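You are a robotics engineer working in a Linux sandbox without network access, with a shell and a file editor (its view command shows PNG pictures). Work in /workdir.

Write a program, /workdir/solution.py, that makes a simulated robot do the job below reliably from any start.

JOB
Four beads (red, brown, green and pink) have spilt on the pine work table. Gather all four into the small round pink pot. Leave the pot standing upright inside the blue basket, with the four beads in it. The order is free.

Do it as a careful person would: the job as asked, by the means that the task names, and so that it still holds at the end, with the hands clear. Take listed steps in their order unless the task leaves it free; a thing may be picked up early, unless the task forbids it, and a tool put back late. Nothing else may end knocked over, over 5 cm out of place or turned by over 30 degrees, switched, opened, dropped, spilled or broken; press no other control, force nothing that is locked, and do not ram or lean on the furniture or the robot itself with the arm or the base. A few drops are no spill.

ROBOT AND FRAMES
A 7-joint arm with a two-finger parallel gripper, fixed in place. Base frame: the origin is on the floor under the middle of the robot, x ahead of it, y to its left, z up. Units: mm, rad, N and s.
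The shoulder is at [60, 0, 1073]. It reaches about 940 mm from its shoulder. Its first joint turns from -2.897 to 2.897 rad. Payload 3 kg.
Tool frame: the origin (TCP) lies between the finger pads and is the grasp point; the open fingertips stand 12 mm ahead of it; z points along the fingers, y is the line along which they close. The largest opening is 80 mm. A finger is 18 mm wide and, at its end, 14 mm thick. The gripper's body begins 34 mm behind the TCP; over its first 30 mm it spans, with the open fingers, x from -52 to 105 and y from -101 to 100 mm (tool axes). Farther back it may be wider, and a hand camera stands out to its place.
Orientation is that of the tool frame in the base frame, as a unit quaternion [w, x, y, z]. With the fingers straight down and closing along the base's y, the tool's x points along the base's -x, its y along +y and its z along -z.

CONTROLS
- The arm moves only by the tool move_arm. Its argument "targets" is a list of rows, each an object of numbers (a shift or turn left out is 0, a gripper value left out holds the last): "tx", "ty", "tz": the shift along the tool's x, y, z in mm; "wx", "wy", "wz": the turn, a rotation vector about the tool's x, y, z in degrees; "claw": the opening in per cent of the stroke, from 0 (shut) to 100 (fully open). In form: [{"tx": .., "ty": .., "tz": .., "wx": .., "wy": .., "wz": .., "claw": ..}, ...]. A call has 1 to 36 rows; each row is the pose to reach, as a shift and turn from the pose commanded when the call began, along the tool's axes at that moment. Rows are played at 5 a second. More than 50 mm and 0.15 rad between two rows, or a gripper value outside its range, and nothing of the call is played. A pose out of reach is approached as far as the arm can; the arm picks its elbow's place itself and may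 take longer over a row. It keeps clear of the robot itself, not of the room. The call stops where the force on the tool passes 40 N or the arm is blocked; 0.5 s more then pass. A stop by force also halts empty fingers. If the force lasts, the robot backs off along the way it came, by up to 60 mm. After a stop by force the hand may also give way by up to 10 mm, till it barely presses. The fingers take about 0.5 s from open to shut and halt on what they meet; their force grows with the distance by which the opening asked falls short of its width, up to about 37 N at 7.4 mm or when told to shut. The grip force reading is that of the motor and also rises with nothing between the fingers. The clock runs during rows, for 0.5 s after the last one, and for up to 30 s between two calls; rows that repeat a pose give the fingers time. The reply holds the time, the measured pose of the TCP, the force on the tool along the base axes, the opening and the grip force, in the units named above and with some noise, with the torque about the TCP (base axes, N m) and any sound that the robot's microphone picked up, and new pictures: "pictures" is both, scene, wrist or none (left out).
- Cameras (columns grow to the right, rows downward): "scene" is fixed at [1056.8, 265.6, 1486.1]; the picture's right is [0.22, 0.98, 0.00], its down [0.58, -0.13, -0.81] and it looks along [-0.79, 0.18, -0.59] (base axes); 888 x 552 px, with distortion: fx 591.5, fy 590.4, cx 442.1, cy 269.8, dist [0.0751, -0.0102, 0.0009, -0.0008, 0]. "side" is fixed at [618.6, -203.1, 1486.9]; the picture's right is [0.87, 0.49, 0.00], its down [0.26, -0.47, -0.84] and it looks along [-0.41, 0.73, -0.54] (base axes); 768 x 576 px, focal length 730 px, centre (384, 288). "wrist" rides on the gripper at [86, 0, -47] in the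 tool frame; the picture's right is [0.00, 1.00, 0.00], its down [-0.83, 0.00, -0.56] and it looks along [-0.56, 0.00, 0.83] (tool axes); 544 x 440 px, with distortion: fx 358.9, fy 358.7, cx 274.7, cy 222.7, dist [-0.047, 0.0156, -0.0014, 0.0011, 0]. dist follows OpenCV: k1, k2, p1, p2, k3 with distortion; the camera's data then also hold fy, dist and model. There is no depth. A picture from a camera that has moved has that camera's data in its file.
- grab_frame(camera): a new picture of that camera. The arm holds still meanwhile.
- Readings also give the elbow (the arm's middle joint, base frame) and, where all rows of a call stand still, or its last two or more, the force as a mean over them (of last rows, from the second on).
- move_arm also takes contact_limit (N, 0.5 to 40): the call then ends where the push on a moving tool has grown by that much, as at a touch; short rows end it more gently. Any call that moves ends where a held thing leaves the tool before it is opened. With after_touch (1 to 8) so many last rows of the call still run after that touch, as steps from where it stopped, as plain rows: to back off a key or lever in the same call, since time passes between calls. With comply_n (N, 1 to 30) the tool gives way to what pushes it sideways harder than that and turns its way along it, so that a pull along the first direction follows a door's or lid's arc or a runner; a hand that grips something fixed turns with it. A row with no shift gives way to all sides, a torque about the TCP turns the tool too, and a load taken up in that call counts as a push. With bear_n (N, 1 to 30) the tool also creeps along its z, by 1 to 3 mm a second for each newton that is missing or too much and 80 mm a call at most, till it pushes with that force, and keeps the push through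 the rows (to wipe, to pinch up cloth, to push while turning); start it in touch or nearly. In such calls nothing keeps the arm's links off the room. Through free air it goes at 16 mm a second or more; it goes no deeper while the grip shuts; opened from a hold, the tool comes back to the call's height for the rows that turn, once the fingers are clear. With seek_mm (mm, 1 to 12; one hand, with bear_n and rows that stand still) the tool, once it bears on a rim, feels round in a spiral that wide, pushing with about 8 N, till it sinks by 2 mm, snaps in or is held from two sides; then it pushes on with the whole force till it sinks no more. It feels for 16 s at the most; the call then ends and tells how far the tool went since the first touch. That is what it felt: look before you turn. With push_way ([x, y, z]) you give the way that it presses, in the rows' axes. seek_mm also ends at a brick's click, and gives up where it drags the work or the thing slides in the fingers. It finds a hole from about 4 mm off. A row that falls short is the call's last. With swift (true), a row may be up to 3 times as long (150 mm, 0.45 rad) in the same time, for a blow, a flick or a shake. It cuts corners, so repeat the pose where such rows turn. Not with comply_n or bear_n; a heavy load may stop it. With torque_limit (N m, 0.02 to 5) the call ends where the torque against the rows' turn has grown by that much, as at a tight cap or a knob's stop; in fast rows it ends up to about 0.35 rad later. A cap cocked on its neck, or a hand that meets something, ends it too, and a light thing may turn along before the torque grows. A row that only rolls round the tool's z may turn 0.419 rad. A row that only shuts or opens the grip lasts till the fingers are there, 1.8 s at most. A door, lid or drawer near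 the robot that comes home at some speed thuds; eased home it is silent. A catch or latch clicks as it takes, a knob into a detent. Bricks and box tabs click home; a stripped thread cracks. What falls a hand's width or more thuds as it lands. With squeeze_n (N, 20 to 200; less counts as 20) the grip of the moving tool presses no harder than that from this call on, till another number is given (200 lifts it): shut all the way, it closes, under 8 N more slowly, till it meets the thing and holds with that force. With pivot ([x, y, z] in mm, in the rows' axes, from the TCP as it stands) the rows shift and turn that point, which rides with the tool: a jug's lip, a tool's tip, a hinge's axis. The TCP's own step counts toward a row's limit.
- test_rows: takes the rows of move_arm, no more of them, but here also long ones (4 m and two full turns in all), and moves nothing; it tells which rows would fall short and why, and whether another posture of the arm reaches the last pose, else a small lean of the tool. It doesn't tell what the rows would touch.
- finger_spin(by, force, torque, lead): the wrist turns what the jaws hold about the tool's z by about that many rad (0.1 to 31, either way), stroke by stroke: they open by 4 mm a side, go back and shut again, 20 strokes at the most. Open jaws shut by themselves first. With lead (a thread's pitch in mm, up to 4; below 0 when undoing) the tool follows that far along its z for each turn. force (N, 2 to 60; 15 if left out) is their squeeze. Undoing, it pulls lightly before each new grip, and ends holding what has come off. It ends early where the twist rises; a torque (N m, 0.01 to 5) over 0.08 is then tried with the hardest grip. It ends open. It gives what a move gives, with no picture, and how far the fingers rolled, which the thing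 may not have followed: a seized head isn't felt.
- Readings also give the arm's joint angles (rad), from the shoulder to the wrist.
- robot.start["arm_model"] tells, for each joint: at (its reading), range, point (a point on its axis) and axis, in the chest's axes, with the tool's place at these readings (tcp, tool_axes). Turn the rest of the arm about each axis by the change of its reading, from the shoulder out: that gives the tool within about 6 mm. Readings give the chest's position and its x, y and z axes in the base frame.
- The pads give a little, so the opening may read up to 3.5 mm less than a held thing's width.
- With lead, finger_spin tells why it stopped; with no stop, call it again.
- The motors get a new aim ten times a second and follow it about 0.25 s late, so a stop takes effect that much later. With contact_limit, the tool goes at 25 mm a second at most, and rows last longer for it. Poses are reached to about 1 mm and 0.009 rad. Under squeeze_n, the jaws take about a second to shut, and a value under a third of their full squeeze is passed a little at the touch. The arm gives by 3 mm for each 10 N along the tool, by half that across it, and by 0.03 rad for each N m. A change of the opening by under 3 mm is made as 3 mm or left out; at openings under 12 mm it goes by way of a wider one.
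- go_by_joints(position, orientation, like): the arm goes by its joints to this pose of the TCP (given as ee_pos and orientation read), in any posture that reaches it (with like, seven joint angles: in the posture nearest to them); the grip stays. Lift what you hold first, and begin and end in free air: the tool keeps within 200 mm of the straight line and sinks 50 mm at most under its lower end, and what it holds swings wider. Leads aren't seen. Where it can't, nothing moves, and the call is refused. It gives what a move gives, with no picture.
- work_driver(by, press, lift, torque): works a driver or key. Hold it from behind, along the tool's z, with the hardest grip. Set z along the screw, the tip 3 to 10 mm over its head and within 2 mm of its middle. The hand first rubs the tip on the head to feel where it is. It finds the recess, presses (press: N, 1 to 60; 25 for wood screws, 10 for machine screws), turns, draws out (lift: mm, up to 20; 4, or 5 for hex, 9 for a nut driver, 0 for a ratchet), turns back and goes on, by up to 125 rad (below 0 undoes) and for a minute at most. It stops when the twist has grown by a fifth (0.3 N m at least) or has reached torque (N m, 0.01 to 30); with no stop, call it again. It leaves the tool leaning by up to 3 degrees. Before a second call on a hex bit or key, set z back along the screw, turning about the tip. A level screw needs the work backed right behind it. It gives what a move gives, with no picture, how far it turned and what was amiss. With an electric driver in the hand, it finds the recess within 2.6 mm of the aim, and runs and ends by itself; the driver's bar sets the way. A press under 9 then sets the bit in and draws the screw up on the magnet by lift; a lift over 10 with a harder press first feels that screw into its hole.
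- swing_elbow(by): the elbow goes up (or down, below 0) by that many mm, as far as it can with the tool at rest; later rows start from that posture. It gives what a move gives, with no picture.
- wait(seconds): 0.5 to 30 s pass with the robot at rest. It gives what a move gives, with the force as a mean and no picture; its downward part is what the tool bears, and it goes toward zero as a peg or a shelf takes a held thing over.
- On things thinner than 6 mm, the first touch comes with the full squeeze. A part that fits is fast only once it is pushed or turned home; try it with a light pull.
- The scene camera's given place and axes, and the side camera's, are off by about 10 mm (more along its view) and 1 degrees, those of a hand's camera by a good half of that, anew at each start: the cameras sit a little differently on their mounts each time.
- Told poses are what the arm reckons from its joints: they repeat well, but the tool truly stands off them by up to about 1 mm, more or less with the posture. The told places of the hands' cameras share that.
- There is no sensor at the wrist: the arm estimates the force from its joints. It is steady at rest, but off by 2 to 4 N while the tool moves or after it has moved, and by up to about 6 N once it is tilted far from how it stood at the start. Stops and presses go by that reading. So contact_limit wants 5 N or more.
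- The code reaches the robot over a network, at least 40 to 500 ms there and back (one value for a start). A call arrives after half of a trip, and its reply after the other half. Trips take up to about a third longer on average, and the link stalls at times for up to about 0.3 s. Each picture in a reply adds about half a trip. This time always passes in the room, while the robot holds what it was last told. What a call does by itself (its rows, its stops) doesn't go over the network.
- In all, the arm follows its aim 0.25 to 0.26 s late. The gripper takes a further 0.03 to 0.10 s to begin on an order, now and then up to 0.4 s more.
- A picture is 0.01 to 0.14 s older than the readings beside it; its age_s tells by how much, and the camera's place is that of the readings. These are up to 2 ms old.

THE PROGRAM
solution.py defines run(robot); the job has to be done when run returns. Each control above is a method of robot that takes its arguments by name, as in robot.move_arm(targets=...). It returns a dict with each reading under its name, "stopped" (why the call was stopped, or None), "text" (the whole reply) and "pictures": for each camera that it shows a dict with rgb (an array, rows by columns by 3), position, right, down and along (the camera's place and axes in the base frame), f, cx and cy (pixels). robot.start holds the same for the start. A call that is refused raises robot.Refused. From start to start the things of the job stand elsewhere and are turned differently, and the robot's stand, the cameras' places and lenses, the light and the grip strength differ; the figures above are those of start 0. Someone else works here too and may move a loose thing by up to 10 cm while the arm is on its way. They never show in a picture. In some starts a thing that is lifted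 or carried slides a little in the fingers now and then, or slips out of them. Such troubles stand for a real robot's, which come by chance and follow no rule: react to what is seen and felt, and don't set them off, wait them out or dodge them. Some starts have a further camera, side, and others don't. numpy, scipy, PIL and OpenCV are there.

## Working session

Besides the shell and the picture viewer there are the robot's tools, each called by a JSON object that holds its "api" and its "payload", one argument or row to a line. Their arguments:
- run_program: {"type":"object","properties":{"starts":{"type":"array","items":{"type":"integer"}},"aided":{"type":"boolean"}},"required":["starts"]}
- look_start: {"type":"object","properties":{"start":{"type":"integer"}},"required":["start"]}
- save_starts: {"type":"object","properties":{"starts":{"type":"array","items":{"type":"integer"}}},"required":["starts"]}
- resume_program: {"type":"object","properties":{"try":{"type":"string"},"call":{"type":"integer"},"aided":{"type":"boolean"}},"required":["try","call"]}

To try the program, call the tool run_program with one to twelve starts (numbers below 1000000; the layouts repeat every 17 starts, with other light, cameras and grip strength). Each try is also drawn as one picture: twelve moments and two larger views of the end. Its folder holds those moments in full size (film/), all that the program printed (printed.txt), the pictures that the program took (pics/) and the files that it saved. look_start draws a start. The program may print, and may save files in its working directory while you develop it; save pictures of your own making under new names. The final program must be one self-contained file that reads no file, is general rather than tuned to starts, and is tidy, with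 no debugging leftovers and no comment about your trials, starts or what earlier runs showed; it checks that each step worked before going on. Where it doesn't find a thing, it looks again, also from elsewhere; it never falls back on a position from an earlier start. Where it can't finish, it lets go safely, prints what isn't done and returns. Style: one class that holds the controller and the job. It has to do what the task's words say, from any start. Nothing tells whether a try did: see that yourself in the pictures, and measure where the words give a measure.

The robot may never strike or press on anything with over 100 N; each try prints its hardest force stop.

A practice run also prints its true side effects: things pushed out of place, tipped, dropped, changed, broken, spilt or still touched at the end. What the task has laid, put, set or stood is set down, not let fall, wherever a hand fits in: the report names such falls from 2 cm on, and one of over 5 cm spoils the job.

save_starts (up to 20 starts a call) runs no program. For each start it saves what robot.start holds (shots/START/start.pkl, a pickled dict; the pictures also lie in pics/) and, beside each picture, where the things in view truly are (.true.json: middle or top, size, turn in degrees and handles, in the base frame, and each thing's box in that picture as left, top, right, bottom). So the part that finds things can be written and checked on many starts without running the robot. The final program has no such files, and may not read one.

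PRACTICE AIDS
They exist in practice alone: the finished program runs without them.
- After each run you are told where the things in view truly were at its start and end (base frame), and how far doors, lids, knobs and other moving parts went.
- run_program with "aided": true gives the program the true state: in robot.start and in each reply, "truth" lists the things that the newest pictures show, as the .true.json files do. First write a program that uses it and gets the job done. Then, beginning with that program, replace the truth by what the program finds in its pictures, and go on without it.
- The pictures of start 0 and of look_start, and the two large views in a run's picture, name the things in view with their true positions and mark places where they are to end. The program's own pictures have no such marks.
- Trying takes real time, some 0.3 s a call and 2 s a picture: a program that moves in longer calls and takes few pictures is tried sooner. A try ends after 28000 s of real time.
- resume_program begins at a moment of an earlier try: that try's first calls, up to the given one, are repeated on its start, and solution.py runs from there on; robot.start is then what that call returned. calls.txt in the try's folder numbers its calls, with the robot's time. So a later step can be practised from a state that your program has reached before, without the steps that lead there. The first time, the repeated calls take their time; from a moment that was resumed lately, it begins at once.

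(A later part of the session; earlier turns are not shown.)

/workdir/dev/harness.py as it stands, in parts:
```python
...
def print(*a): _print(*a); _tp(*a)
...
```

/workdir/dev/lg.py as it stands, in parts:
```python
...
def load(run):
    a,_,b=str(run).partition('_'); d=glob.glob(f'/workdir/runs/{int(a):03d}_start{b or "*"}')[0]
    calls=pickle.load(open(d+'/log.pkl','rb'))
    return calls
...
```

View /workdir/pics/slip143b.png

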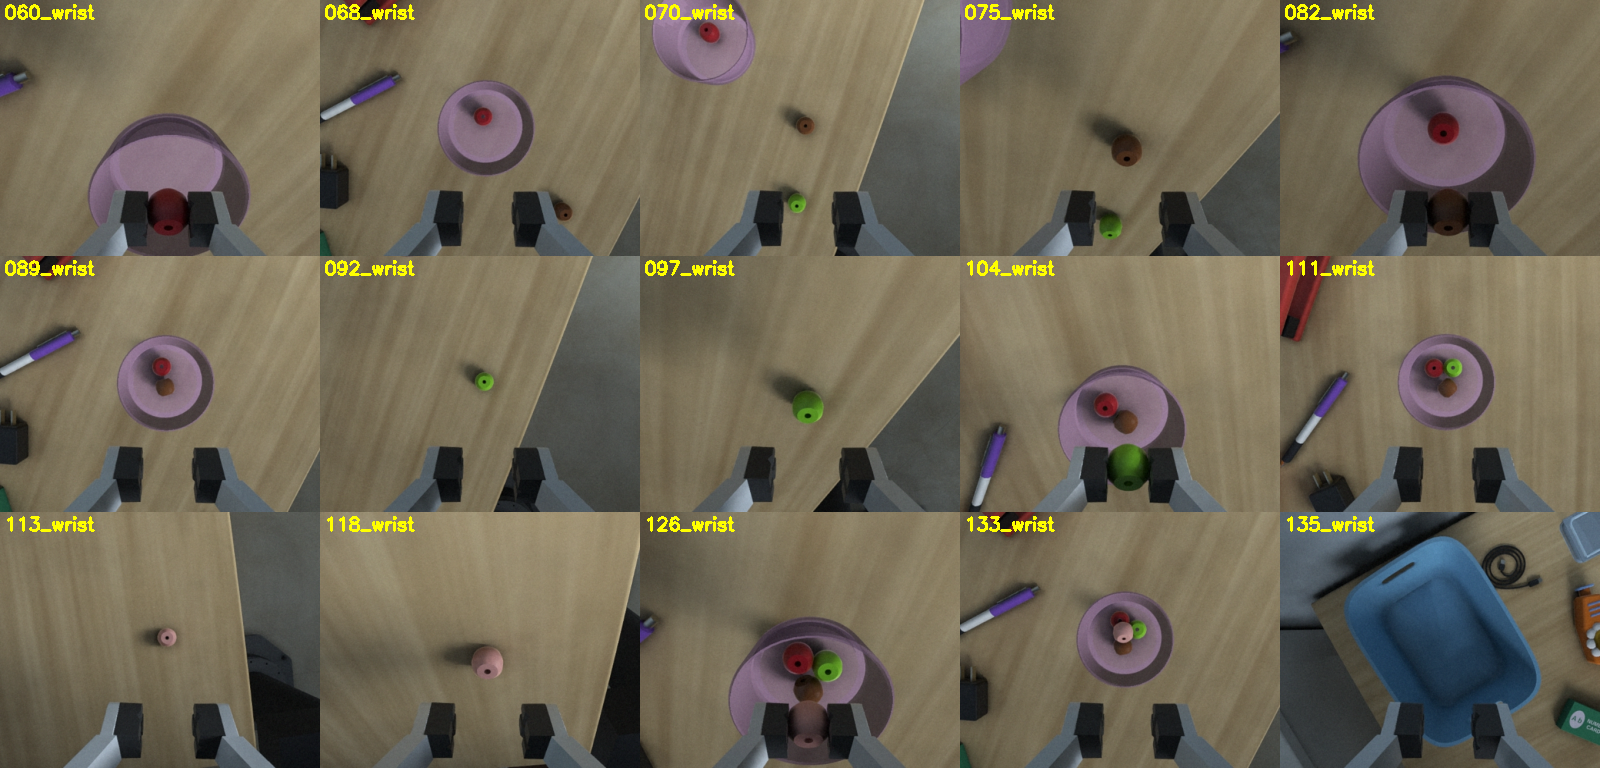

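{"api": "run_program", "payload": {
  "starts": [145,146,147,148,149,150,151,152,153,154],
  "aided": false
}}

```text
start 145: the program ran to its end; ended at 340 s after 145 calls; force stops 0; side effects: none; picture: runs/028_start145/film.png
truly, at the start (base frame, mm): big bead middle [438.0, 259.0, 768.0], turned -69.0 degrees; bead pot middle [680.0, 432.0, 780.0], turned -86.0 degrees; big bead middle [636.0, 360.0, 768.0], turned -51.0 degrees; big bead middle [213.0, 371.0, 768.0], turned 108.0 degrees; big bead middle [516.0, 482.0, 768.0], turned -102.0 degrees; blue basket top [224.0, 686.0, 764.0], turned -154.0 degrees
truly, at the end (base frame, mm): big bead middle [214.0, 730.0, 776.0], turned 68.0 degrees; bead pot middle [204.0, 720.0, 784.0], turned 47.0 degrees; big bead middle [196.0, 704.0, 776.0], turned -55.0 degrees; big bead middle [229.0, 711.0, 777.0], turned -8.0 degrees; big bead middle [193.0, 727.0, 776.0], turned 42.0 degrees; blue basket top [224.0, 686.0, 764.0], turned -154.0 degrees; plastic basket middle [224.0, 686.0, 812.0], turned -154.0 degrees; cleaning bowl middle [-120.0, 902.0, 891.0], turned -90.0 degrees; card box middle [460.0, 580.0, 770.0], turned -52.0 degrees; charging cable middle [458.0, 917.0, 762.0]; large cable plug middle [497.0, 867.0, 763.0], turned -5.0 degrees
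truly, parts that move: orange toy trigger slides from 0 (shut) to 5 (open) mm: -0 at the start, -0 to -0 on the way, -0 at the end; red stapler arm turns from 0 (shut) to 6 (open) degrees: -0 at the start, -0 to -0 on the way, -0 at the end; grey remote swing button slides from 0 (shut) to 2 (open) mm: -0 at the start, -0 to -0 on the way, -0 at the end; grey remote mode button slides from 0 (shut) to 2 (open) mm: -0 at the start, -0 to -0 on the way, -0 at the end; grey remote timer button slides from 0 (shut) to 2 (open) mm: -0 at the start, -0 to -0 on the way, -0 at the end
Setback: the green bead slipped out of the fingers.
Done: the pot is in the basket with its four beads.

start 146: the program ran to its end; ended at 303 s after 141 calls; force stops 0; side effects: none; picture: runs/028_start146/film.png
truly, at the start (base frame, mm): big bead middle [626.0, 15.0, 768.0], turned -90.0 degrees; bead pot middle [548.0, -115.0, 780.0], turned 59.0 degrees; big bead middle [718.0, -67.0, 768.0], turned 178.0 degrees; big bead middle [432.0, 4.0, 768.0], turned -19.0 degrees; big bead middle [472.0, 194.0, 768.0], turned -159.0 degrees; blue basket top [665.0, 347.0, 764.0], turned 130.0 degrees
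truly, at the end (base frame, mm): big bead middle [704.0, 363.0, 776.0], turned 33.0 degrees; bead pot middle [695.0, 375.0, 784.0], turned -175.0 degrees; big bead middle [697.0, 384.0, 776.0], turned -42.0 degrees; big bead middle [678.0, 376.0, 776.0], turned 94.0 degrees; big bead middle [707.0, 399.0, 777.0], turned 145.0 degrees; blue basket top [665.0, 347.0, 764.0], turned 130.0 degrees; plastic basket middle [665.0, 347.0, 812.0], turned 130.0 degrees; cleaning bowl middle [553.0, 723.0, 891.0], turned -135.0 degrees; card box middle [735.0, 85.0, 770.0], turned -97.0 degrees
truly, parts that move: orange toy trigger slides from 0 (shut) to 5 (open) mm: -0 at the start, -0 to -0 on the way, -0 at the end; grey remote swing button slides from 0 (shut) to 2 (open) mm: -0 at the start, -0 to -0 on the way, -0 at the end; grey remote mode button slides from 0 (shut) to 2 (open) mm: -0 at the start, -0 to -0 on the way, -0 at the end; grey remote power button slides from 0 (shut) to 2 (open) mm: -0 at the start, -0 to -0 on the way, -0 at the end; grey remote fan button slides from 0 (shut) to 2 (open) mm: -0 at the start, -0 to -0 on the way, -0 at the end; red stapler arm turns from 0 (shut) to 6 (open) degrees: -0 at the start, -0 to -0 on the way, -0 at the end
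Setback: the fingers missed the brown bead.
Done: the pot is in the basket with its four beads.

start 147: the program ran to its end; ended at 344 s after 159 calls; force stops 0; side effects: none; picture: runs/028_start147/film.png
truly, at the start (base frame, mm): big bead middle [656.0, 418.0, 768.0], turned -110.0 degrees; bead pot middle [519.0, 376.0, 780.0], turned -24.0 degrees; big bead middle [489.0, 502.0, 768.0], turned -171.0 degrees; big bead middle [316.0, 347.0, 768.0], turned -162.0 degrees; big bead middle [331.0, 486.0, 768.0], turned -2.0 degrees; blue basket top [297.0, 828.0, 764.0], turned 144.0 degrees
truly, at the end (base frame, mm): big bead middle [313.0, 875.0, 776.0], turned -35.0 degrees; bead pot middle [313.0, 859.0, 784.0], turned 45.0 degrees; big bead middle [314.0, 852.0, 777.0], turned -166.0 degrees; big bead middle [297.0, 861.0, 776.0], turned -40.0 degrees; big bead middle [340.0, 860.0, 777.0], turned -111.0 degrees; blue basket top [296.0, 825.0, 764.0], turned 144.0 degrees; plastic basket middle [296.0, 825.0, 812.0], turned 144.0 degrees; small cable plug middle [507.0, 924.0, 763.0], turned 50.0 degrees; charging cable middle [508.0, 917.0, 762.0]; large cable plug middle [547.0, 867.0, 763.0], turned -5.0 degrees; cleaning bowl middle [-70.0, 902.0, 891.0], turned -90.0 degrees; card box middle [510.0, 580.0, 770.0], turned -52.0 degrees; bubble blower toy middle [631.0, 733.0, 776.0], turned 80.0 degrees; orange toy trigger middle [625.0, 713.0, 775.0], slid to -0.0 (shut 0.0, open 5.0)
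truly, parts that move: orange toy trigger slides from 0 (shut) to 5 (open) mm: -0 at the start, -0 to -0 on the way, -0 at the end; red stapler arm turns from 0 (shut) to 6 (open) degrees: -0 at the start, -0 to -0 on the way, -0 at the end; grey remote mode button slides from 0 (shut) to 2 (open) mm: -0 at the start, -0 to -0 on the way, -0 at the end
Done: the pot is in the basket with its four beads.

start 148: the program ran to its end; ended at 376 s after 177 calls; force stops 0; side effects: none; picture: runs/028_start148/film.png
truly, at the start (base frame, mm): big bead middle [408.0, 466.0, 768.0], turned 12.0 degrees; bead pot middle [512.0, 435.0, 780.0], turned -4.0 degrees; big bead middle [742.0, 344.0, 768.0], turned 149.0 degrees; big bead middle [175.0, 493.0, 768.0], turned -76.0 degrees; big bead middle [227.0, 458.0, 768.0], turned 46.0 degrees; blue basket top [217.0, 893.0, 764.0], turned 179.0 degrees
truly, at the end (base frame, mm): big bead middle [228.0, 852.0, 777.0], turned -58.0 degrees; bead pot middle [209.0, 841.0, 784.0], turned 23.0 degrees; big bead middle [198.0, 815.0, 776.0], turned 80.0 degrees; big bead middle [193.0, 848.0, 776.0], turned -18.0 degrees; big bead middle [212.0, 840.0, 777.0], turned -73.0 degrees; blue basket top [218.0, 891.0, 764.0], turned 178.0 degrees; plastic basket middle [218.0, 891.0, 812.0], turned 178.0 degrees; cleaning bowl middle [-120.0, 902.0, 891.0], turned -90.0 degrees; small cable plug middle [457.0, 924.0, 763.0], turned 50.0 degrees; charging cable middle [458.0, 917.0, 762.0]; large cable plug middle [497.0, 867.0, 763.0], turned -5.0 degrees; card box middle [460.0, 580.0, 770.0], turned -52.0 degrees; bubble blower toy middle [581.0, 733.0, 776.0], turned 80.0 degrees
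truly, parts that move: orange toy trigger slides from 0 (shut) to 5 (open) mm: -0 at the start, -0 to -0 on the way, -0 at the end; red stapler arm turns from 0 (shut) to 6 (open) degrees: -0 at the start, -0 to -0 on the way, -0 at the end; grey remote mode button slides from 0 (shut) to 2 (open) mm: -0 at the start, -0 to -0 on the way, -0 at the end; grey remote swing button slides from 0 (shut) to 2 (open) mm: -0 at the start, -0 to -0 on the way, -0 at the end; grey remote power button slides from 0 (shut) to 2 (open) mm: -0 at the start, -0 to -0 on the way, -0 at the end
Setback: the pink bead slipped out of the fingers.
Done: the pot is in the basket with its four beads.

start 149: the program ran to its end; ended at 260 s after 132 calls; force stops 0; side effects: none; picture: runs/028_start149/film.png
truly, at the start (base frame, mm): big bead middle [686.0, 307.0, 768.0], turned -147.0 degrees; bead pot middle [562.0, 414.0, 780.0], turned 97.0 degrees; big bead middle [755.0, 435.0, 768.0], turned 29.0 degrees; big bead middle [310.0, 310.0, 768.0], turned -53.0 degrees; big bead middle [477.0, 312.0, 768.0], turned 32.0 degrees; blue basket top [279.0, 632.0, 764.0], turned -8.0 degrees; card box middle [460.0, 580.0, 770.0], turned -52.0 degrees
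truly, at the end (base frame, mm): big bead middle [287.0, 698.0, 777.0], turned 173.0 degrees; bead pot middle [289.0, 673.0, 784.0], turned 54.0 degrees; big bead middle [300.0, 663.0, 776.0], turned -6.0 degrees; big bead middle [275.0, 676.0, 776.0], turned -48.0 degrees; big bead middle [301.0, 682.0, 776.0], turned -133.0 degrees; blue basket top [279.0, 632.0, 764.0], turned -8.0 degrees; plastic basket middle [279.0, 632.0, 812.0], turned -8.0 degrees; card box middle [460.0, 580.0, 770.0], turned -52.0 degrees; bubble blower toy middle [581.0, 733.0, 776.0], turned 80.0 degrees; orange toy trigger middle [575.0, 713.0, 775.0], slid to -0.0 (shut 0.0, open 5.0); black charger middle [578.0, 573.0, 771.0], turned -70.0 degrees; large cable plug middle [497.0, 867.0, 763.0], turned -5.0 degrees; charging cable middle [458.0, 917.0, 762.0]; small cable plug middle [457.0, 924.0, 763.0], turned 50.0 degrees; ballpoint pen middle [658.0, 588.0, 764.0], turned -40.0 degrees; ballpoint pen middle [690.0, 710.0, 764.0], turned -97.0 degrees
truly, parts that move: orange toy trigger slides from 0 (shut) to 5 (open) mm: -0 at the start, -0 to -0 on the way, -0 at the end; red stapler arm turns from 0 (shut) to 6 (open) degrees: -0 at the start, -0 to -0 on the way, -0 at the end; grey remote swing button slides from 0 (shut) to 2 (open) mm: -0 at the start, -0 to -0 on the way, -0 at the end; grey remote mode button slides from 0 (shut) to 2 (open) mm: -0 at the start, -0 to -0 on the way, -0 at the end; grey remote timer button slides from 0 (shut) to 2 (open) mm: -0 at the start, -0 to -0 on the way, -0 at the end; blue pencil case lid turns from 0 (shut) to 170 (open) degrees: -0 at the start, -0 to -0 on the way, -0 at the end
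Done: the pot is in the basket with its four beads.

start 150: the program ran to its end; ended at 273 s after 128 calls; force stops 0; side effects: none; picture: runs/028_start150/film.png
truly, at the start (base frame, mm): big bead middle [432.0, 326.0, 768.0], turned 171.0 degrees; bead pot middle [601.0, 326.0, 780.0], turned 90.0 degrees; big bead middle [680.0, 274.0, 768.0], turned -69.0 degrees; big bead middle [510.0, 278.0, 768.0], turned -123.0 degrees; big bead middle [195.0, 264.0, 768.0], turned 18.0 degrees
truly, at the end (base frame, mm): big bead middle [184.0, 679.0, 777.0], turned 142.0 degrees; bead pot middle [201.0, 664.0, 784.0], turned 104.0 degrees; big bead middle [205.0, 653.0, 776.0], turned 109.0 degrees; big bead middle [210.0, 673.0, 776.0], turned -150.0 degrees; big bead middle [185.0, 661.0, 776.0], turned 122.0 degrees; blue basket top [202.0, 705.0, 764.0], turned -8.0 degrees; plastic basket middle [202.0, 705.0, 812.0], turned -8.0 degrees; cleaning bowl middle [-120.0, 902.0, 891.0], turned -90.0 degrees; card box middle [460.0, 580.0, 770.0], turned -52.0 degrees
truly, parts that move: orange toy trigger slides from 0 (shut) to 5 (open) mm: -0 at the start, -0 to -0 on the way, -0 at the end; red stapler arm turns from 0 (shut) to 6 (open) degrees: -0 at the start, -0 to -0 on the way, -0 at the end; grey remote power button slides from 0 (shut) to 2 (open) mm: -0 at the start, -0 to -0 on the way, -0 at the end; grey remote swing button slides from 0 (shut) to 2 (open) mm: -0 at the start, -0 to -0 on the way, -0 at the end; grey remote mode button slides from 0 (shut) to 2 (open) mm: -0 at the start, -0 to -0 on the way, -0 at the end; grey remote timer button slides from 0 (shut) to 2 (open) mm: -0 at the start, -0 to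 -0 on the way, -0 at the end
Done: the pot is in the basket with its four beads.

start 151: the program ran to its end; ended at 319 s after 156 calls; force stops 0; side effects: none; picture: runs/028_start151/film.png
truly, at the start (base frame, mm): big bead middle [573.0, 371.0, 768.0], turned 126.0 degrees; bead pot middle [195.0, 434.0, 780.0], turned -127.0 degrees; big bead middle [458.0, 300.0, 768.0], turned -3.0 degrees; big bead middle [495.0, 275.0, 768.0], turned 154.0 degrees; big bead middle [331.0, 340.0, 768.0], turned 148.0 degrees; blue basket top [178.0, 749.0, 764.0], turned -56.0 degrees
truly, at the end (base frame, mm): big bead middle [131.0, 722.0, 776.0], turned -170.0 degrees; bead pot middle [148.0, 722.0, 784.0], turned -110.0 degrees; big bead middle [160.0, 720.0, 776.0], turned -150.0 degrees; big bead middle [144.0, 737.0, 776.0], turned 148.0 degrees; big bead middle [145.0, 710.0, 776.0], turned -31.0 degrees; blue basket top [179.0, 751.0, 764.0], turned -56.0 degrees; plastic basket middle [179.0, 751.0, 812.0], turned -56.0 degrees; cleaning bowl middle [-170.0, 902.0, 891.0], turned -90.0 degrees; card box middle [410.0, 580.0, 770.0], turned -52.0 degrees; small cable plug middle [407.0, 924.0, 763.0], turned 50.0 degrees; charging cable middle [408.0, 917.0, 762.0]; large cable plug middle [447.0, 867.0, 763.0], turned -5.0 degrees
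truly, parts that move: orange toy trigger slides from 0 (shut) to 5 (open) mm: -0 at the start, -0 to -0 on the way, -0 at the end; red stapler arm turns from 0 (shut) to 6 (open) degrees: -0 at the start, -0 to -0 on the way, -0 at the end; grey remote mode button slides from 0 (shut) to 2 (open) mm: -0 at the start, -0 to -0 on the way, -0 at the end; grey remote swing button slides from 0 (shut) to 2 (open) mm: -0 at the start, -0 to -0 on the way, -0 at the end
Done: the pot is in the basket with its four beads.

start 152: the program ran to its end; ended at 316 s after 132 calls; force stops 0; side effects: none; picture: runs/028_start152/film.png
truly, at the start (base frame, mm): big bead middle [751.0, 469.0, 768.0], turned -155.0 degrees; bead pot middle [422.0, 442.0, 780.0], turned -48.0 degrees; big bead middle [518.0, 306.0, 768.0], turned 8.0 degrees; big bead middle [262.0, 481.0, 768.0], turned 8.0 degrees; big bead middle [235.0, 323.0, 768.0], turned -144.0 degrees; blue basket top [247.0, 675.0, 764.0], turned 7.0 degrees
truly, at the end (base frame, mm): big bead middle [226.0, 706.0, 776.0], turned -119.0 degrees; bead pot middle [237.0, 717.0, 784.0], turned -38.0 degrees; big bead middle [251.0, 736.0, 777.0], turned -30.0 degrees; big bead middle [251.0, 716.0, 776.0], turned 132.0 degrees; big bead middle [231.0, 726.0, 777.0], turned -160.0 degrees; blue basket top [247.0, 675.0, 764.0], turned 7.0 degrees; plastic basket middle [247.0, 675.0, 812.0], turned 7.0 degrees; card box middle [460.0, 580.0, 770.0], turned -52.0 degrees; cleaning bowl middle [-120.0, 902.0, 891.0], turned -90.0 degrees; small cable plug middle [457.0, 924.0, 763.0], turned 50.0 degrees; charging cable middle [458.0, 917.0, 762.0]; large cable plug middle [497.0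, 867.0, 763.0], turned -5.0 degrees; bubble blower toy middle [581.0, 733.0, 776.0], turned 80.0 degrees; orange toy trigger middle [575.0, 713.0, 775.0], slid to -0.0 (shut 0.0, open 5.0)
truly, parts that move: orange toy trigger slides from 0 (shut) to 5 (open) mm: -0 at the start, -0 to -0 on the way, -0 at the end; red stapler arm turns from 0 (shut) to 6 (open) degrees: -0 at the start, -0 to -0 on the way, -0 at the end; grey remote mode button slides from 0 (shut) to 2 (open) mm: -0 at the start, -0 to -0 on the way, -0 at the end; grey remote swing button slides from 0 (shut) to 2 (open) mm: -0 at the start, -0 to -0 on the way, -0 at the end; grey remote timer button slides from 0 (shut) to 2 (open) mm: -0 at the start, -0 to -0 on the way, -0 at the end
Done: the pot is in the basket with its four beads.

start 153: the program ran to its end; ended at 359 s after 160 calls; force stops 0; side effects: none; picture: runs/028_start153/film.png
truly, at the start (base frame, mm): big bead middle [392.0, 363.0, 768.0], turned 20.0 degrees; bead pot middle [233.0, 494.0, 780.0], turned -36.0 degrees; big bead middle [631.0, 569.0, 768.0], turned 14.0 degrees; big bead middle [136.0, 509.0, 768.0], turned -140.0 degrees; big bead middle [188.0, 362.0, 768.0], turned -166.0 degrees; blue basket top [42.0, 873.0, 764.0], turned 0.0 degrees
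truly, at the end (base frame, mm): big bead middle [48.0, 793.0, 777.0], turned 5.0 degrees; bead pot middle [48.0, 821.0, 784.0], turned -56.0 degrees; big bead middle [61.0, 832.0, 776.0], turned 119.0 degrees; big bead middle [33.0, 826.0, 776.0], turned -11.0 degrees; big bead middle [49.0, 816.0, 776.0], turned 172.0 degrees; blue basket top [44.0, 871.0, 764.0], turned -1.0 degrees; plastic basket middle [44.0, 871.0, 812.0], turned -1.0 degrees; card box middle [260.0, 680.0, 770.0], turned -52.0 degrees; large cable plug middle [297.0, 967.0, 763.0], turned -5.0 degrees; charging cable middle [258.0, 1017.0, 762.0]; small cable plug middle [257.0, 1024.0, 763.0], turned 50.0 degrees; bubble blower toy middle [381.0, 833.0, 776.0], turned 80.0 degrees; orange toy trigger middle [375.0, 813.0, 775.0], slid to -0.0 (shut 0.0, open 5.0); cleaning bowl middle [-320.0, 1002.0, 891.0], turned -90.0 degrees; black charger middle [378.0, 673.0, 771.0], turned -70.0 degrees
truly, parts that move: orange toy trigger slides from 0 (shut) to 5 (open) mm: -0 at the start, -0 to -0 on the way, -0 at the end; red stapler arm turns from 0 (shut) to 6 (open) degrees: -0 at the start, -0 to -0 on the way, -0 at the end; grey remote swing button slides from 0 (shut) to 2 (open) mm: -0 at the start, -0 to -0 on the way, -0 at the end; grey remote mode button slides from 0 (shut) to 2 (open) mm: -0 at the start, -0 to -0 on the way, -0 at the end; grey remote timer button slides from 0 (shut) to 2 (open) mm: -0 at the start, -0 to -0 on the way, -0 at the end
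Done: the pot is in the basket with its four beads.

start 154: the program ran to its end; ended at 345 s after 157 calls; force stops 0; side effects: none; picture: runs/028_start154/film.png
truly, at the start (base frame, mm): big bead middle [702.0, 506.0, 768.0], turned 39.0 degrees; bead pot middle [477.0, 448.0, 780.0], turned 124.0 degrees; big bead middle [681.0, 415.0, 768.0], turned 24.0 degrees; big bead middle [260.0, 519.0, 768.0], turned -64.0 degrees; big bead middle [481.0, 260.0, 768.0], turned -107.0 degrees; blue basket top [228.0, 726.0, 764.0], turned -24.0 degrees
truly, at the end (base frame, mm): big bead middle [205.0, 712.0, 777.0], turned -11.0 degrees; bead pot middle [214.0, 686.0, 784.0], turned 80.0 degrees; big bead middle [226.0, 677.0, 777.0], turned 154.0 degrees; big bead middle [191.0, 696.0, 777.0], turned 153.0 degrees; big bead middle [192.0, 671.0, 777.0], turned -40.0 degrees; blue basket top [228.0, 726.0, 764.0], turned -24.0 degrees; plastic basket middle [228.0, 726.0, 812.0], turned -24.0 degrees; card box middle [460.0, 580.0, 770.0], turned -52.0 degrees; cleaning bowl middle [-120.0, 902.0, 891.0], turned -90.0 degrees; small cable plug middle [457.0, 924.0, 763.0], turned 50.0 degrees; charging cable middle [458.0, 917.0, 762.0]; large cable plug middle [497.0, 867.0, 763.0], turned -5.0 degrees; bubble blower toy middle [581.0, 733.0, 776.0], turned 80.0 degrees
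truly, parts that move: orange toy trigger slides from 0 (shut) to 5 (open) mm: -0 at the start, -0 to -0 on the way, -0 at the end; red stapler arm turns from 0 (shut) to 6 (open) degrees: -0 at the start, -0 to -0 on the way, -0 at the end; grey remote swing button slides from 0 (shut) to 2 (open) mm: -0 at the start, -0 to -0 on the way, -0 at the end; grey remote mode button slides from 0 (shut) to 2 (open) mm: -0 at the start, -0 to -0 on the way, -0 at the end; grey remote timer button slides from 0 (shut) to 2 (open) mm: -0 at the start, -0 to -0 on the way, -0 at the end
Done: the pot is in the basket with its four beads.
```

```bash
cd /workdir && python3 - <<'E'
import cv2,numpy as np,glob,json,os
runs=sorted(glob.glob('runs/027_start*')+glob.glob('runs/028_start*'))
ims=[]
for r in runs:
    im=cv2.imread(sorted(glob.glob(r+'/pics/*_wrist.png'))[-1]); im=cv2.resize(im,(300,240),interpolation=cv2.INTER_AREA); cv2.putText(im,r[-3:],(4,18),0,0.6,(0,255,255),2); ims.append(im)
while len(ims)%5: ims.append(ims[0]*0)
cv2.imwrite('pics/ends.png',np.vstack([np.hstack(ims[i:i+5]) for i in range(0,len(ims),5)]))
d='runs/028_start146/pics/'
names=sorted(os.path.basename(p)[:-4] for p in glob.glob(d+'*_wrist.png'))
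print(names)
names=[n for n in names if 55<=int(n[:3])<=108]
ims=[]
for n in names:
    im=cv2.imread(d+n+'.png'); im=cv2.resize(im,(320,256),interpolation=cv2.INTER_AREA); cv2.putText(im,n,(4,18),0,0.6,(0,255,255),2); ims.append(im)
    print(n, json.load(open(d+n+'.json')).get('position'))
while len(ims)%5: ims.append(ims[0]*0)
cv2.imwrite('pics/miss146.png',np.vstack([np.hstack(ims[i:i+5]) for i in range(0,len(ims),5)]))
E
cmp solution.py runs/028_start154/solution.py && cmp solution.py dev/job.py && echo same
```

```text
['000_wrist', '004_wrist', '008_wrist', '012_wrist', '015_wrist', '019_wrist', '023_wrist', '027_wrist', '031_wrist', '034_wrist', '037_wrist', '039_wrist', '046_wrist', '054_wrist', '061_wrist', '064_wrist', '069_wrist', '079_wrist', '081_wrist', '086_wrist', '093_wrist', '100_wrist', '103_wrist', '107_wrist', '116_wrist', '122_wrist', '125_wrist', '130_wrist', '137_wrist', '143_wrist', '146_wrist', '150_wrist', '155_wrist', '171_wrist']
061_wrist [532.2, -115.0, 984.9]
064_wrist [703.7, -74.8, 984.6]
069_wrist [644.3, -110.6, 864.7]
079_wrist [533.8, -121.9, 984.4]
081_wrist [420.0, -6.3, 984.5]
086_wrist [366.2, -50.7, 863.7]
093_wrist [484.0, -151.3, 868.4]
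100_wrist [534.8, -121.0, 985.5]
103_wrist [464.9, 180.5, 984.4]
107_wrist [430.1, 120.6, 864.3]
same
```

View /workdir/pics/ends.png

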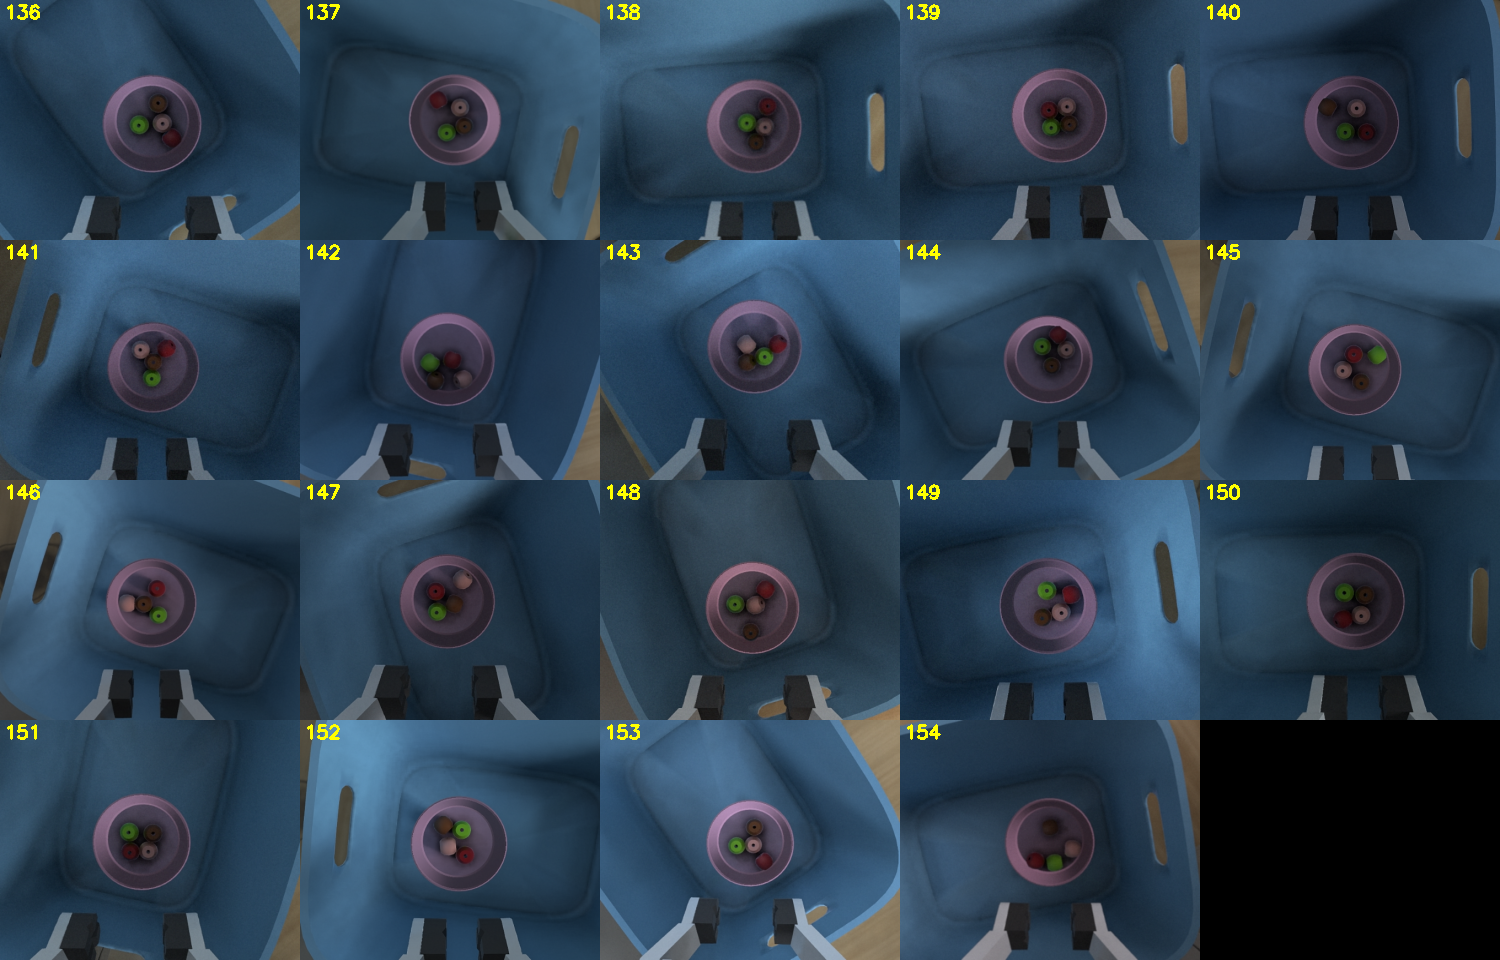

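View /workdir/pics/miss146.png

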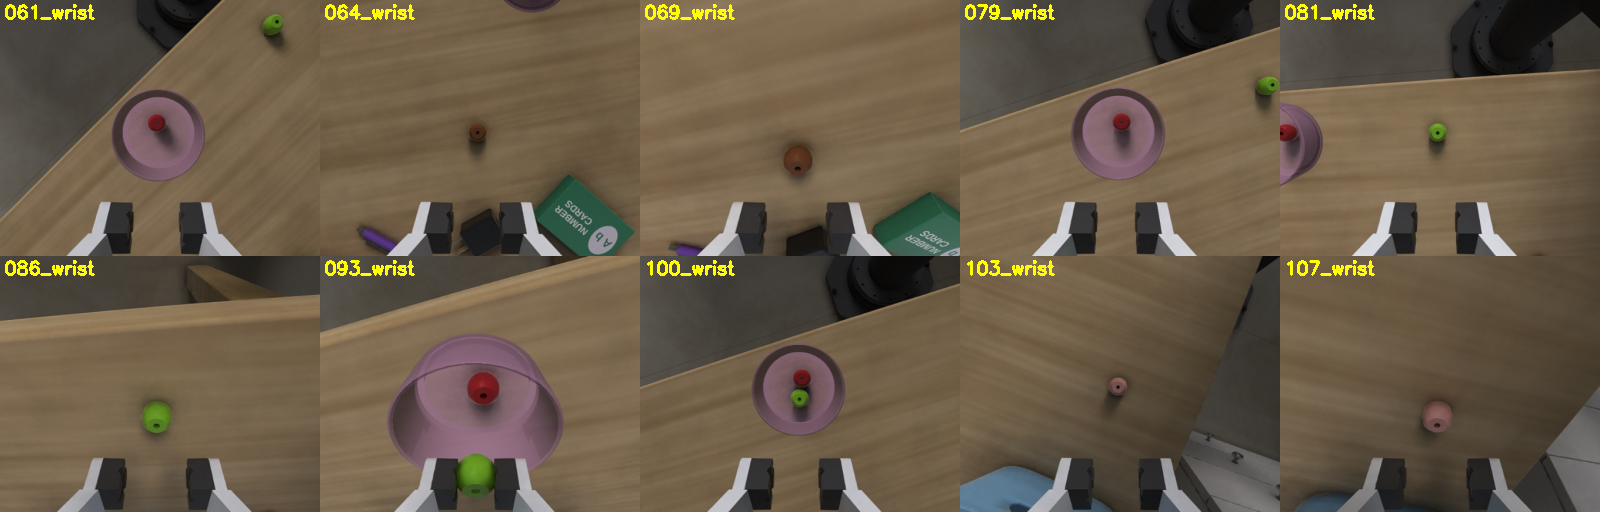

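View /workdir/runs/028_start151/film.png

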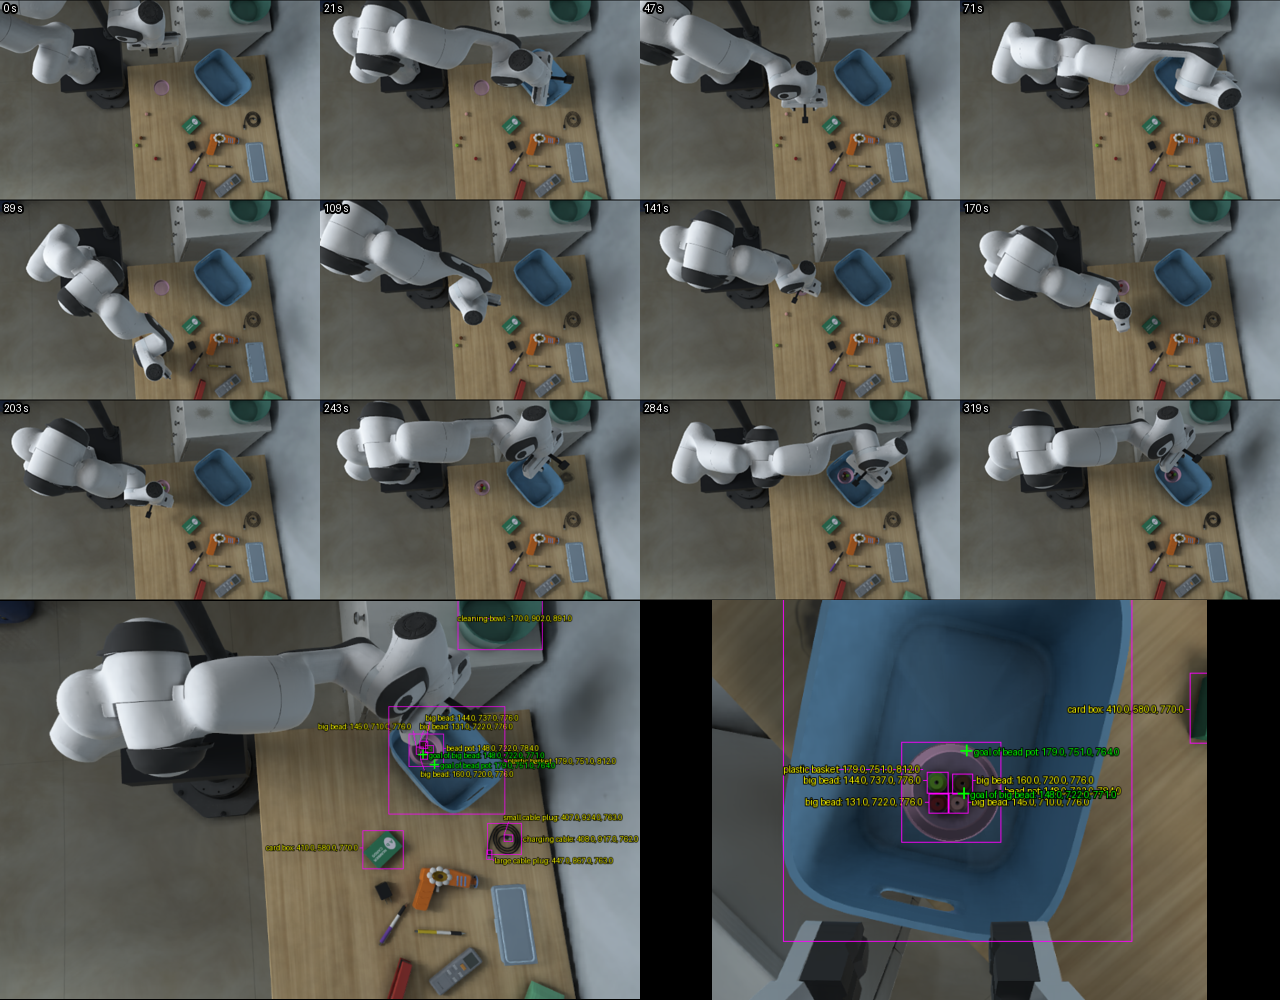

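```bash
cd /workdir && python3 - <<'E'
import cv2,numpy as np,json
d='runs/028_start146/pics/'
ims=[]
for n in ['069_wrist','122_wrist','125_wrist','130_wrist']:
    im=cv2.imread(d+n+'.png'); im=cv2.resize(im,(400,320),interpolation=cv2.INTER_AREA); cv2.putText(im,n,(4,18),0,0.6,(0,255,255),2); ims.append(im)
    j=json.load(open(d+n+'.json')); p=np.array(j['position']); a=np.array(j['along'])
    print(n,p,'axis meets table at',np.round(p+a*(768-p[2])/a[2]))
cv2.imwrite('pics/miss146b.png',np.hstack(ims))
E
sed -n 52,72p runs/028_start146/calls.txt | tr '\n' ';'
```

```text
069_wrist [ 644.3 -110.6  864.7] axis meets table at [700. -77. 768.]
122_wrist [ 537.5 -102.6  985.3] axis meets table at [ 548. -115.  768.]
125_wrist [706.7 -55.  984.5] axis meets table at [717. -66. 768.]
130_wrist [710.5  91.  881.8] axis meets table at [711.  45. 768.]
52 121.6 s grab_frame;53 124.5 s move_arm;54 126.0 s move_arm;55 127.4 s move_arm;56 128.6 s move_arm;57 130.0 s move_arm;58 133.2 s move_arm;59 136.7 s move_arm;60 136.8 s grab_frame;61 140.2 s move_arm;62 140.3 s grab_frame;63 141.3 s test_rows;64 142.7 s move_arm;65 145.6 s move_arm;66 145.9 s grab_frame;67 148.8 s move_arm;68 150.4 s move_arm;69 151.9 s move_arm;70 154.4 s test_rows;71 158.2 s move_arm;72 158.3 s grab_frame;
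```

View /workdir/pics/miss146b.png

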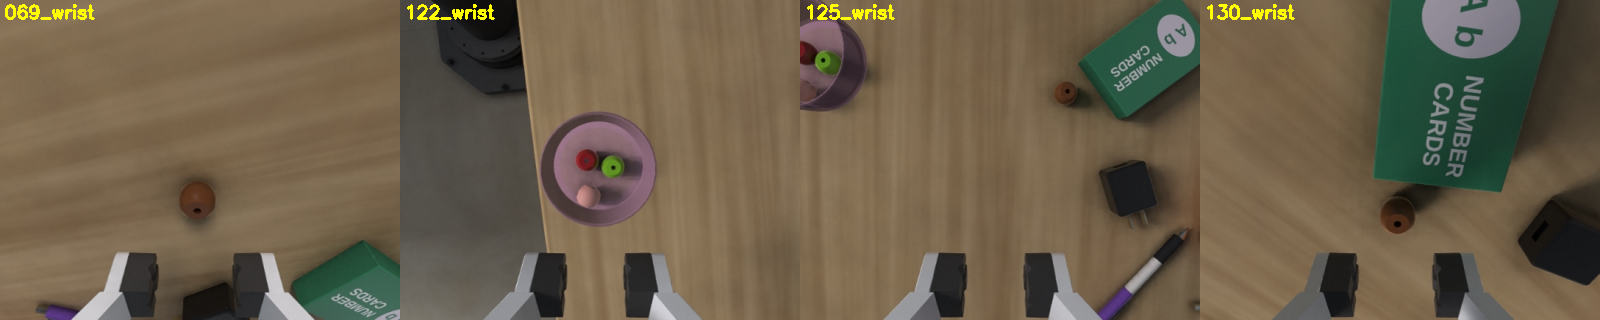

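```bash
cd /workdir && python3 - <<'E'
import cv2,numpy as np,json,glob,os
d='runs/027_start136/pics/'
names=sorted(os.path.basename(p)[:-4] for p in glob.glob(d+'*_wrist.png'))
names=[n for n in names if 105<=int(n[:3])<=142]
ims=[]
for n in names:
    im=cv2.imread(d+n+'.png'); im=cv2.resize(im,(320,256),interpolation=cv2.INTER_AREA); cv2.putText(im,n,(4,18),0,0.6,(0,255,255),2); ims.append(im)
    j=json.load(open(d+n+'.json')); p=np.array(j['position']); a=np.array(j['along'])
    print(n,'axis meets table at',np.round(p+a*(768-p[2])/a[2]))
while len(ims)%5: ims.append(ims[0]*0)
cv2.imwrite('pics/miss136.png',np.vstack([np.hstack(ims[i:i+5]) for i in range(0,len(ims),5)]))
E
grep -h Setback runs/027_start*/printed.txt runs/028_start*/printed.txt
```

```text
107_wrist axis meets table at [201. 494. 768.]
114_wrist axis meets table at [233. 494. 768.]
116_wrist axis meets table at [187. 361. 768.]
122_wrist axis meets table at [189. 339. 768.]
127_wrist axis meets table at [233. 493. 768.]
129_wrist axis meets table at [242. 397. 768.]
133_wrist axis meets table at [238. 376. 768.]
140_wrist axis meets table at [255. 475. 768.]
Setback: the pink bead is not under the hand.
Setback: the brown bead slipped out of the fingers.
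Setback: the pot slipped out of the fingers.
Setback: the green bead slipped out of the fingers.
Setback: the fingers missed the brown bead.
Setback: the pink bead slipped out of the fingers.
```

View /workdir/pics/miss136.png

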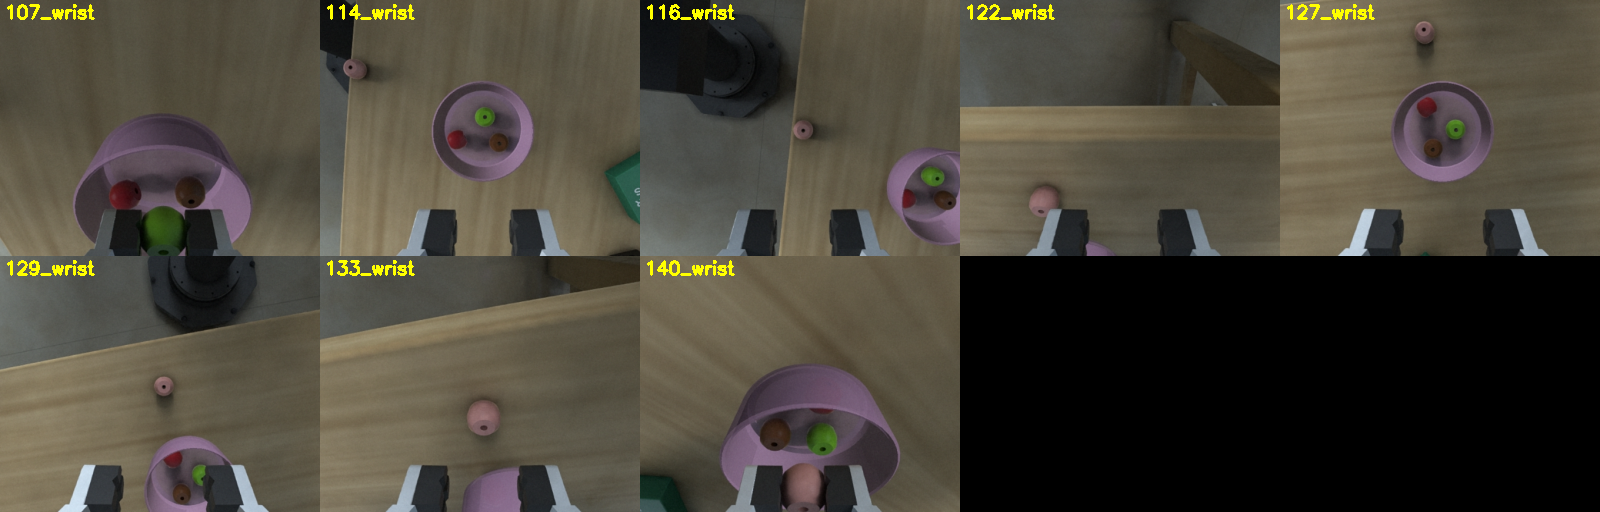

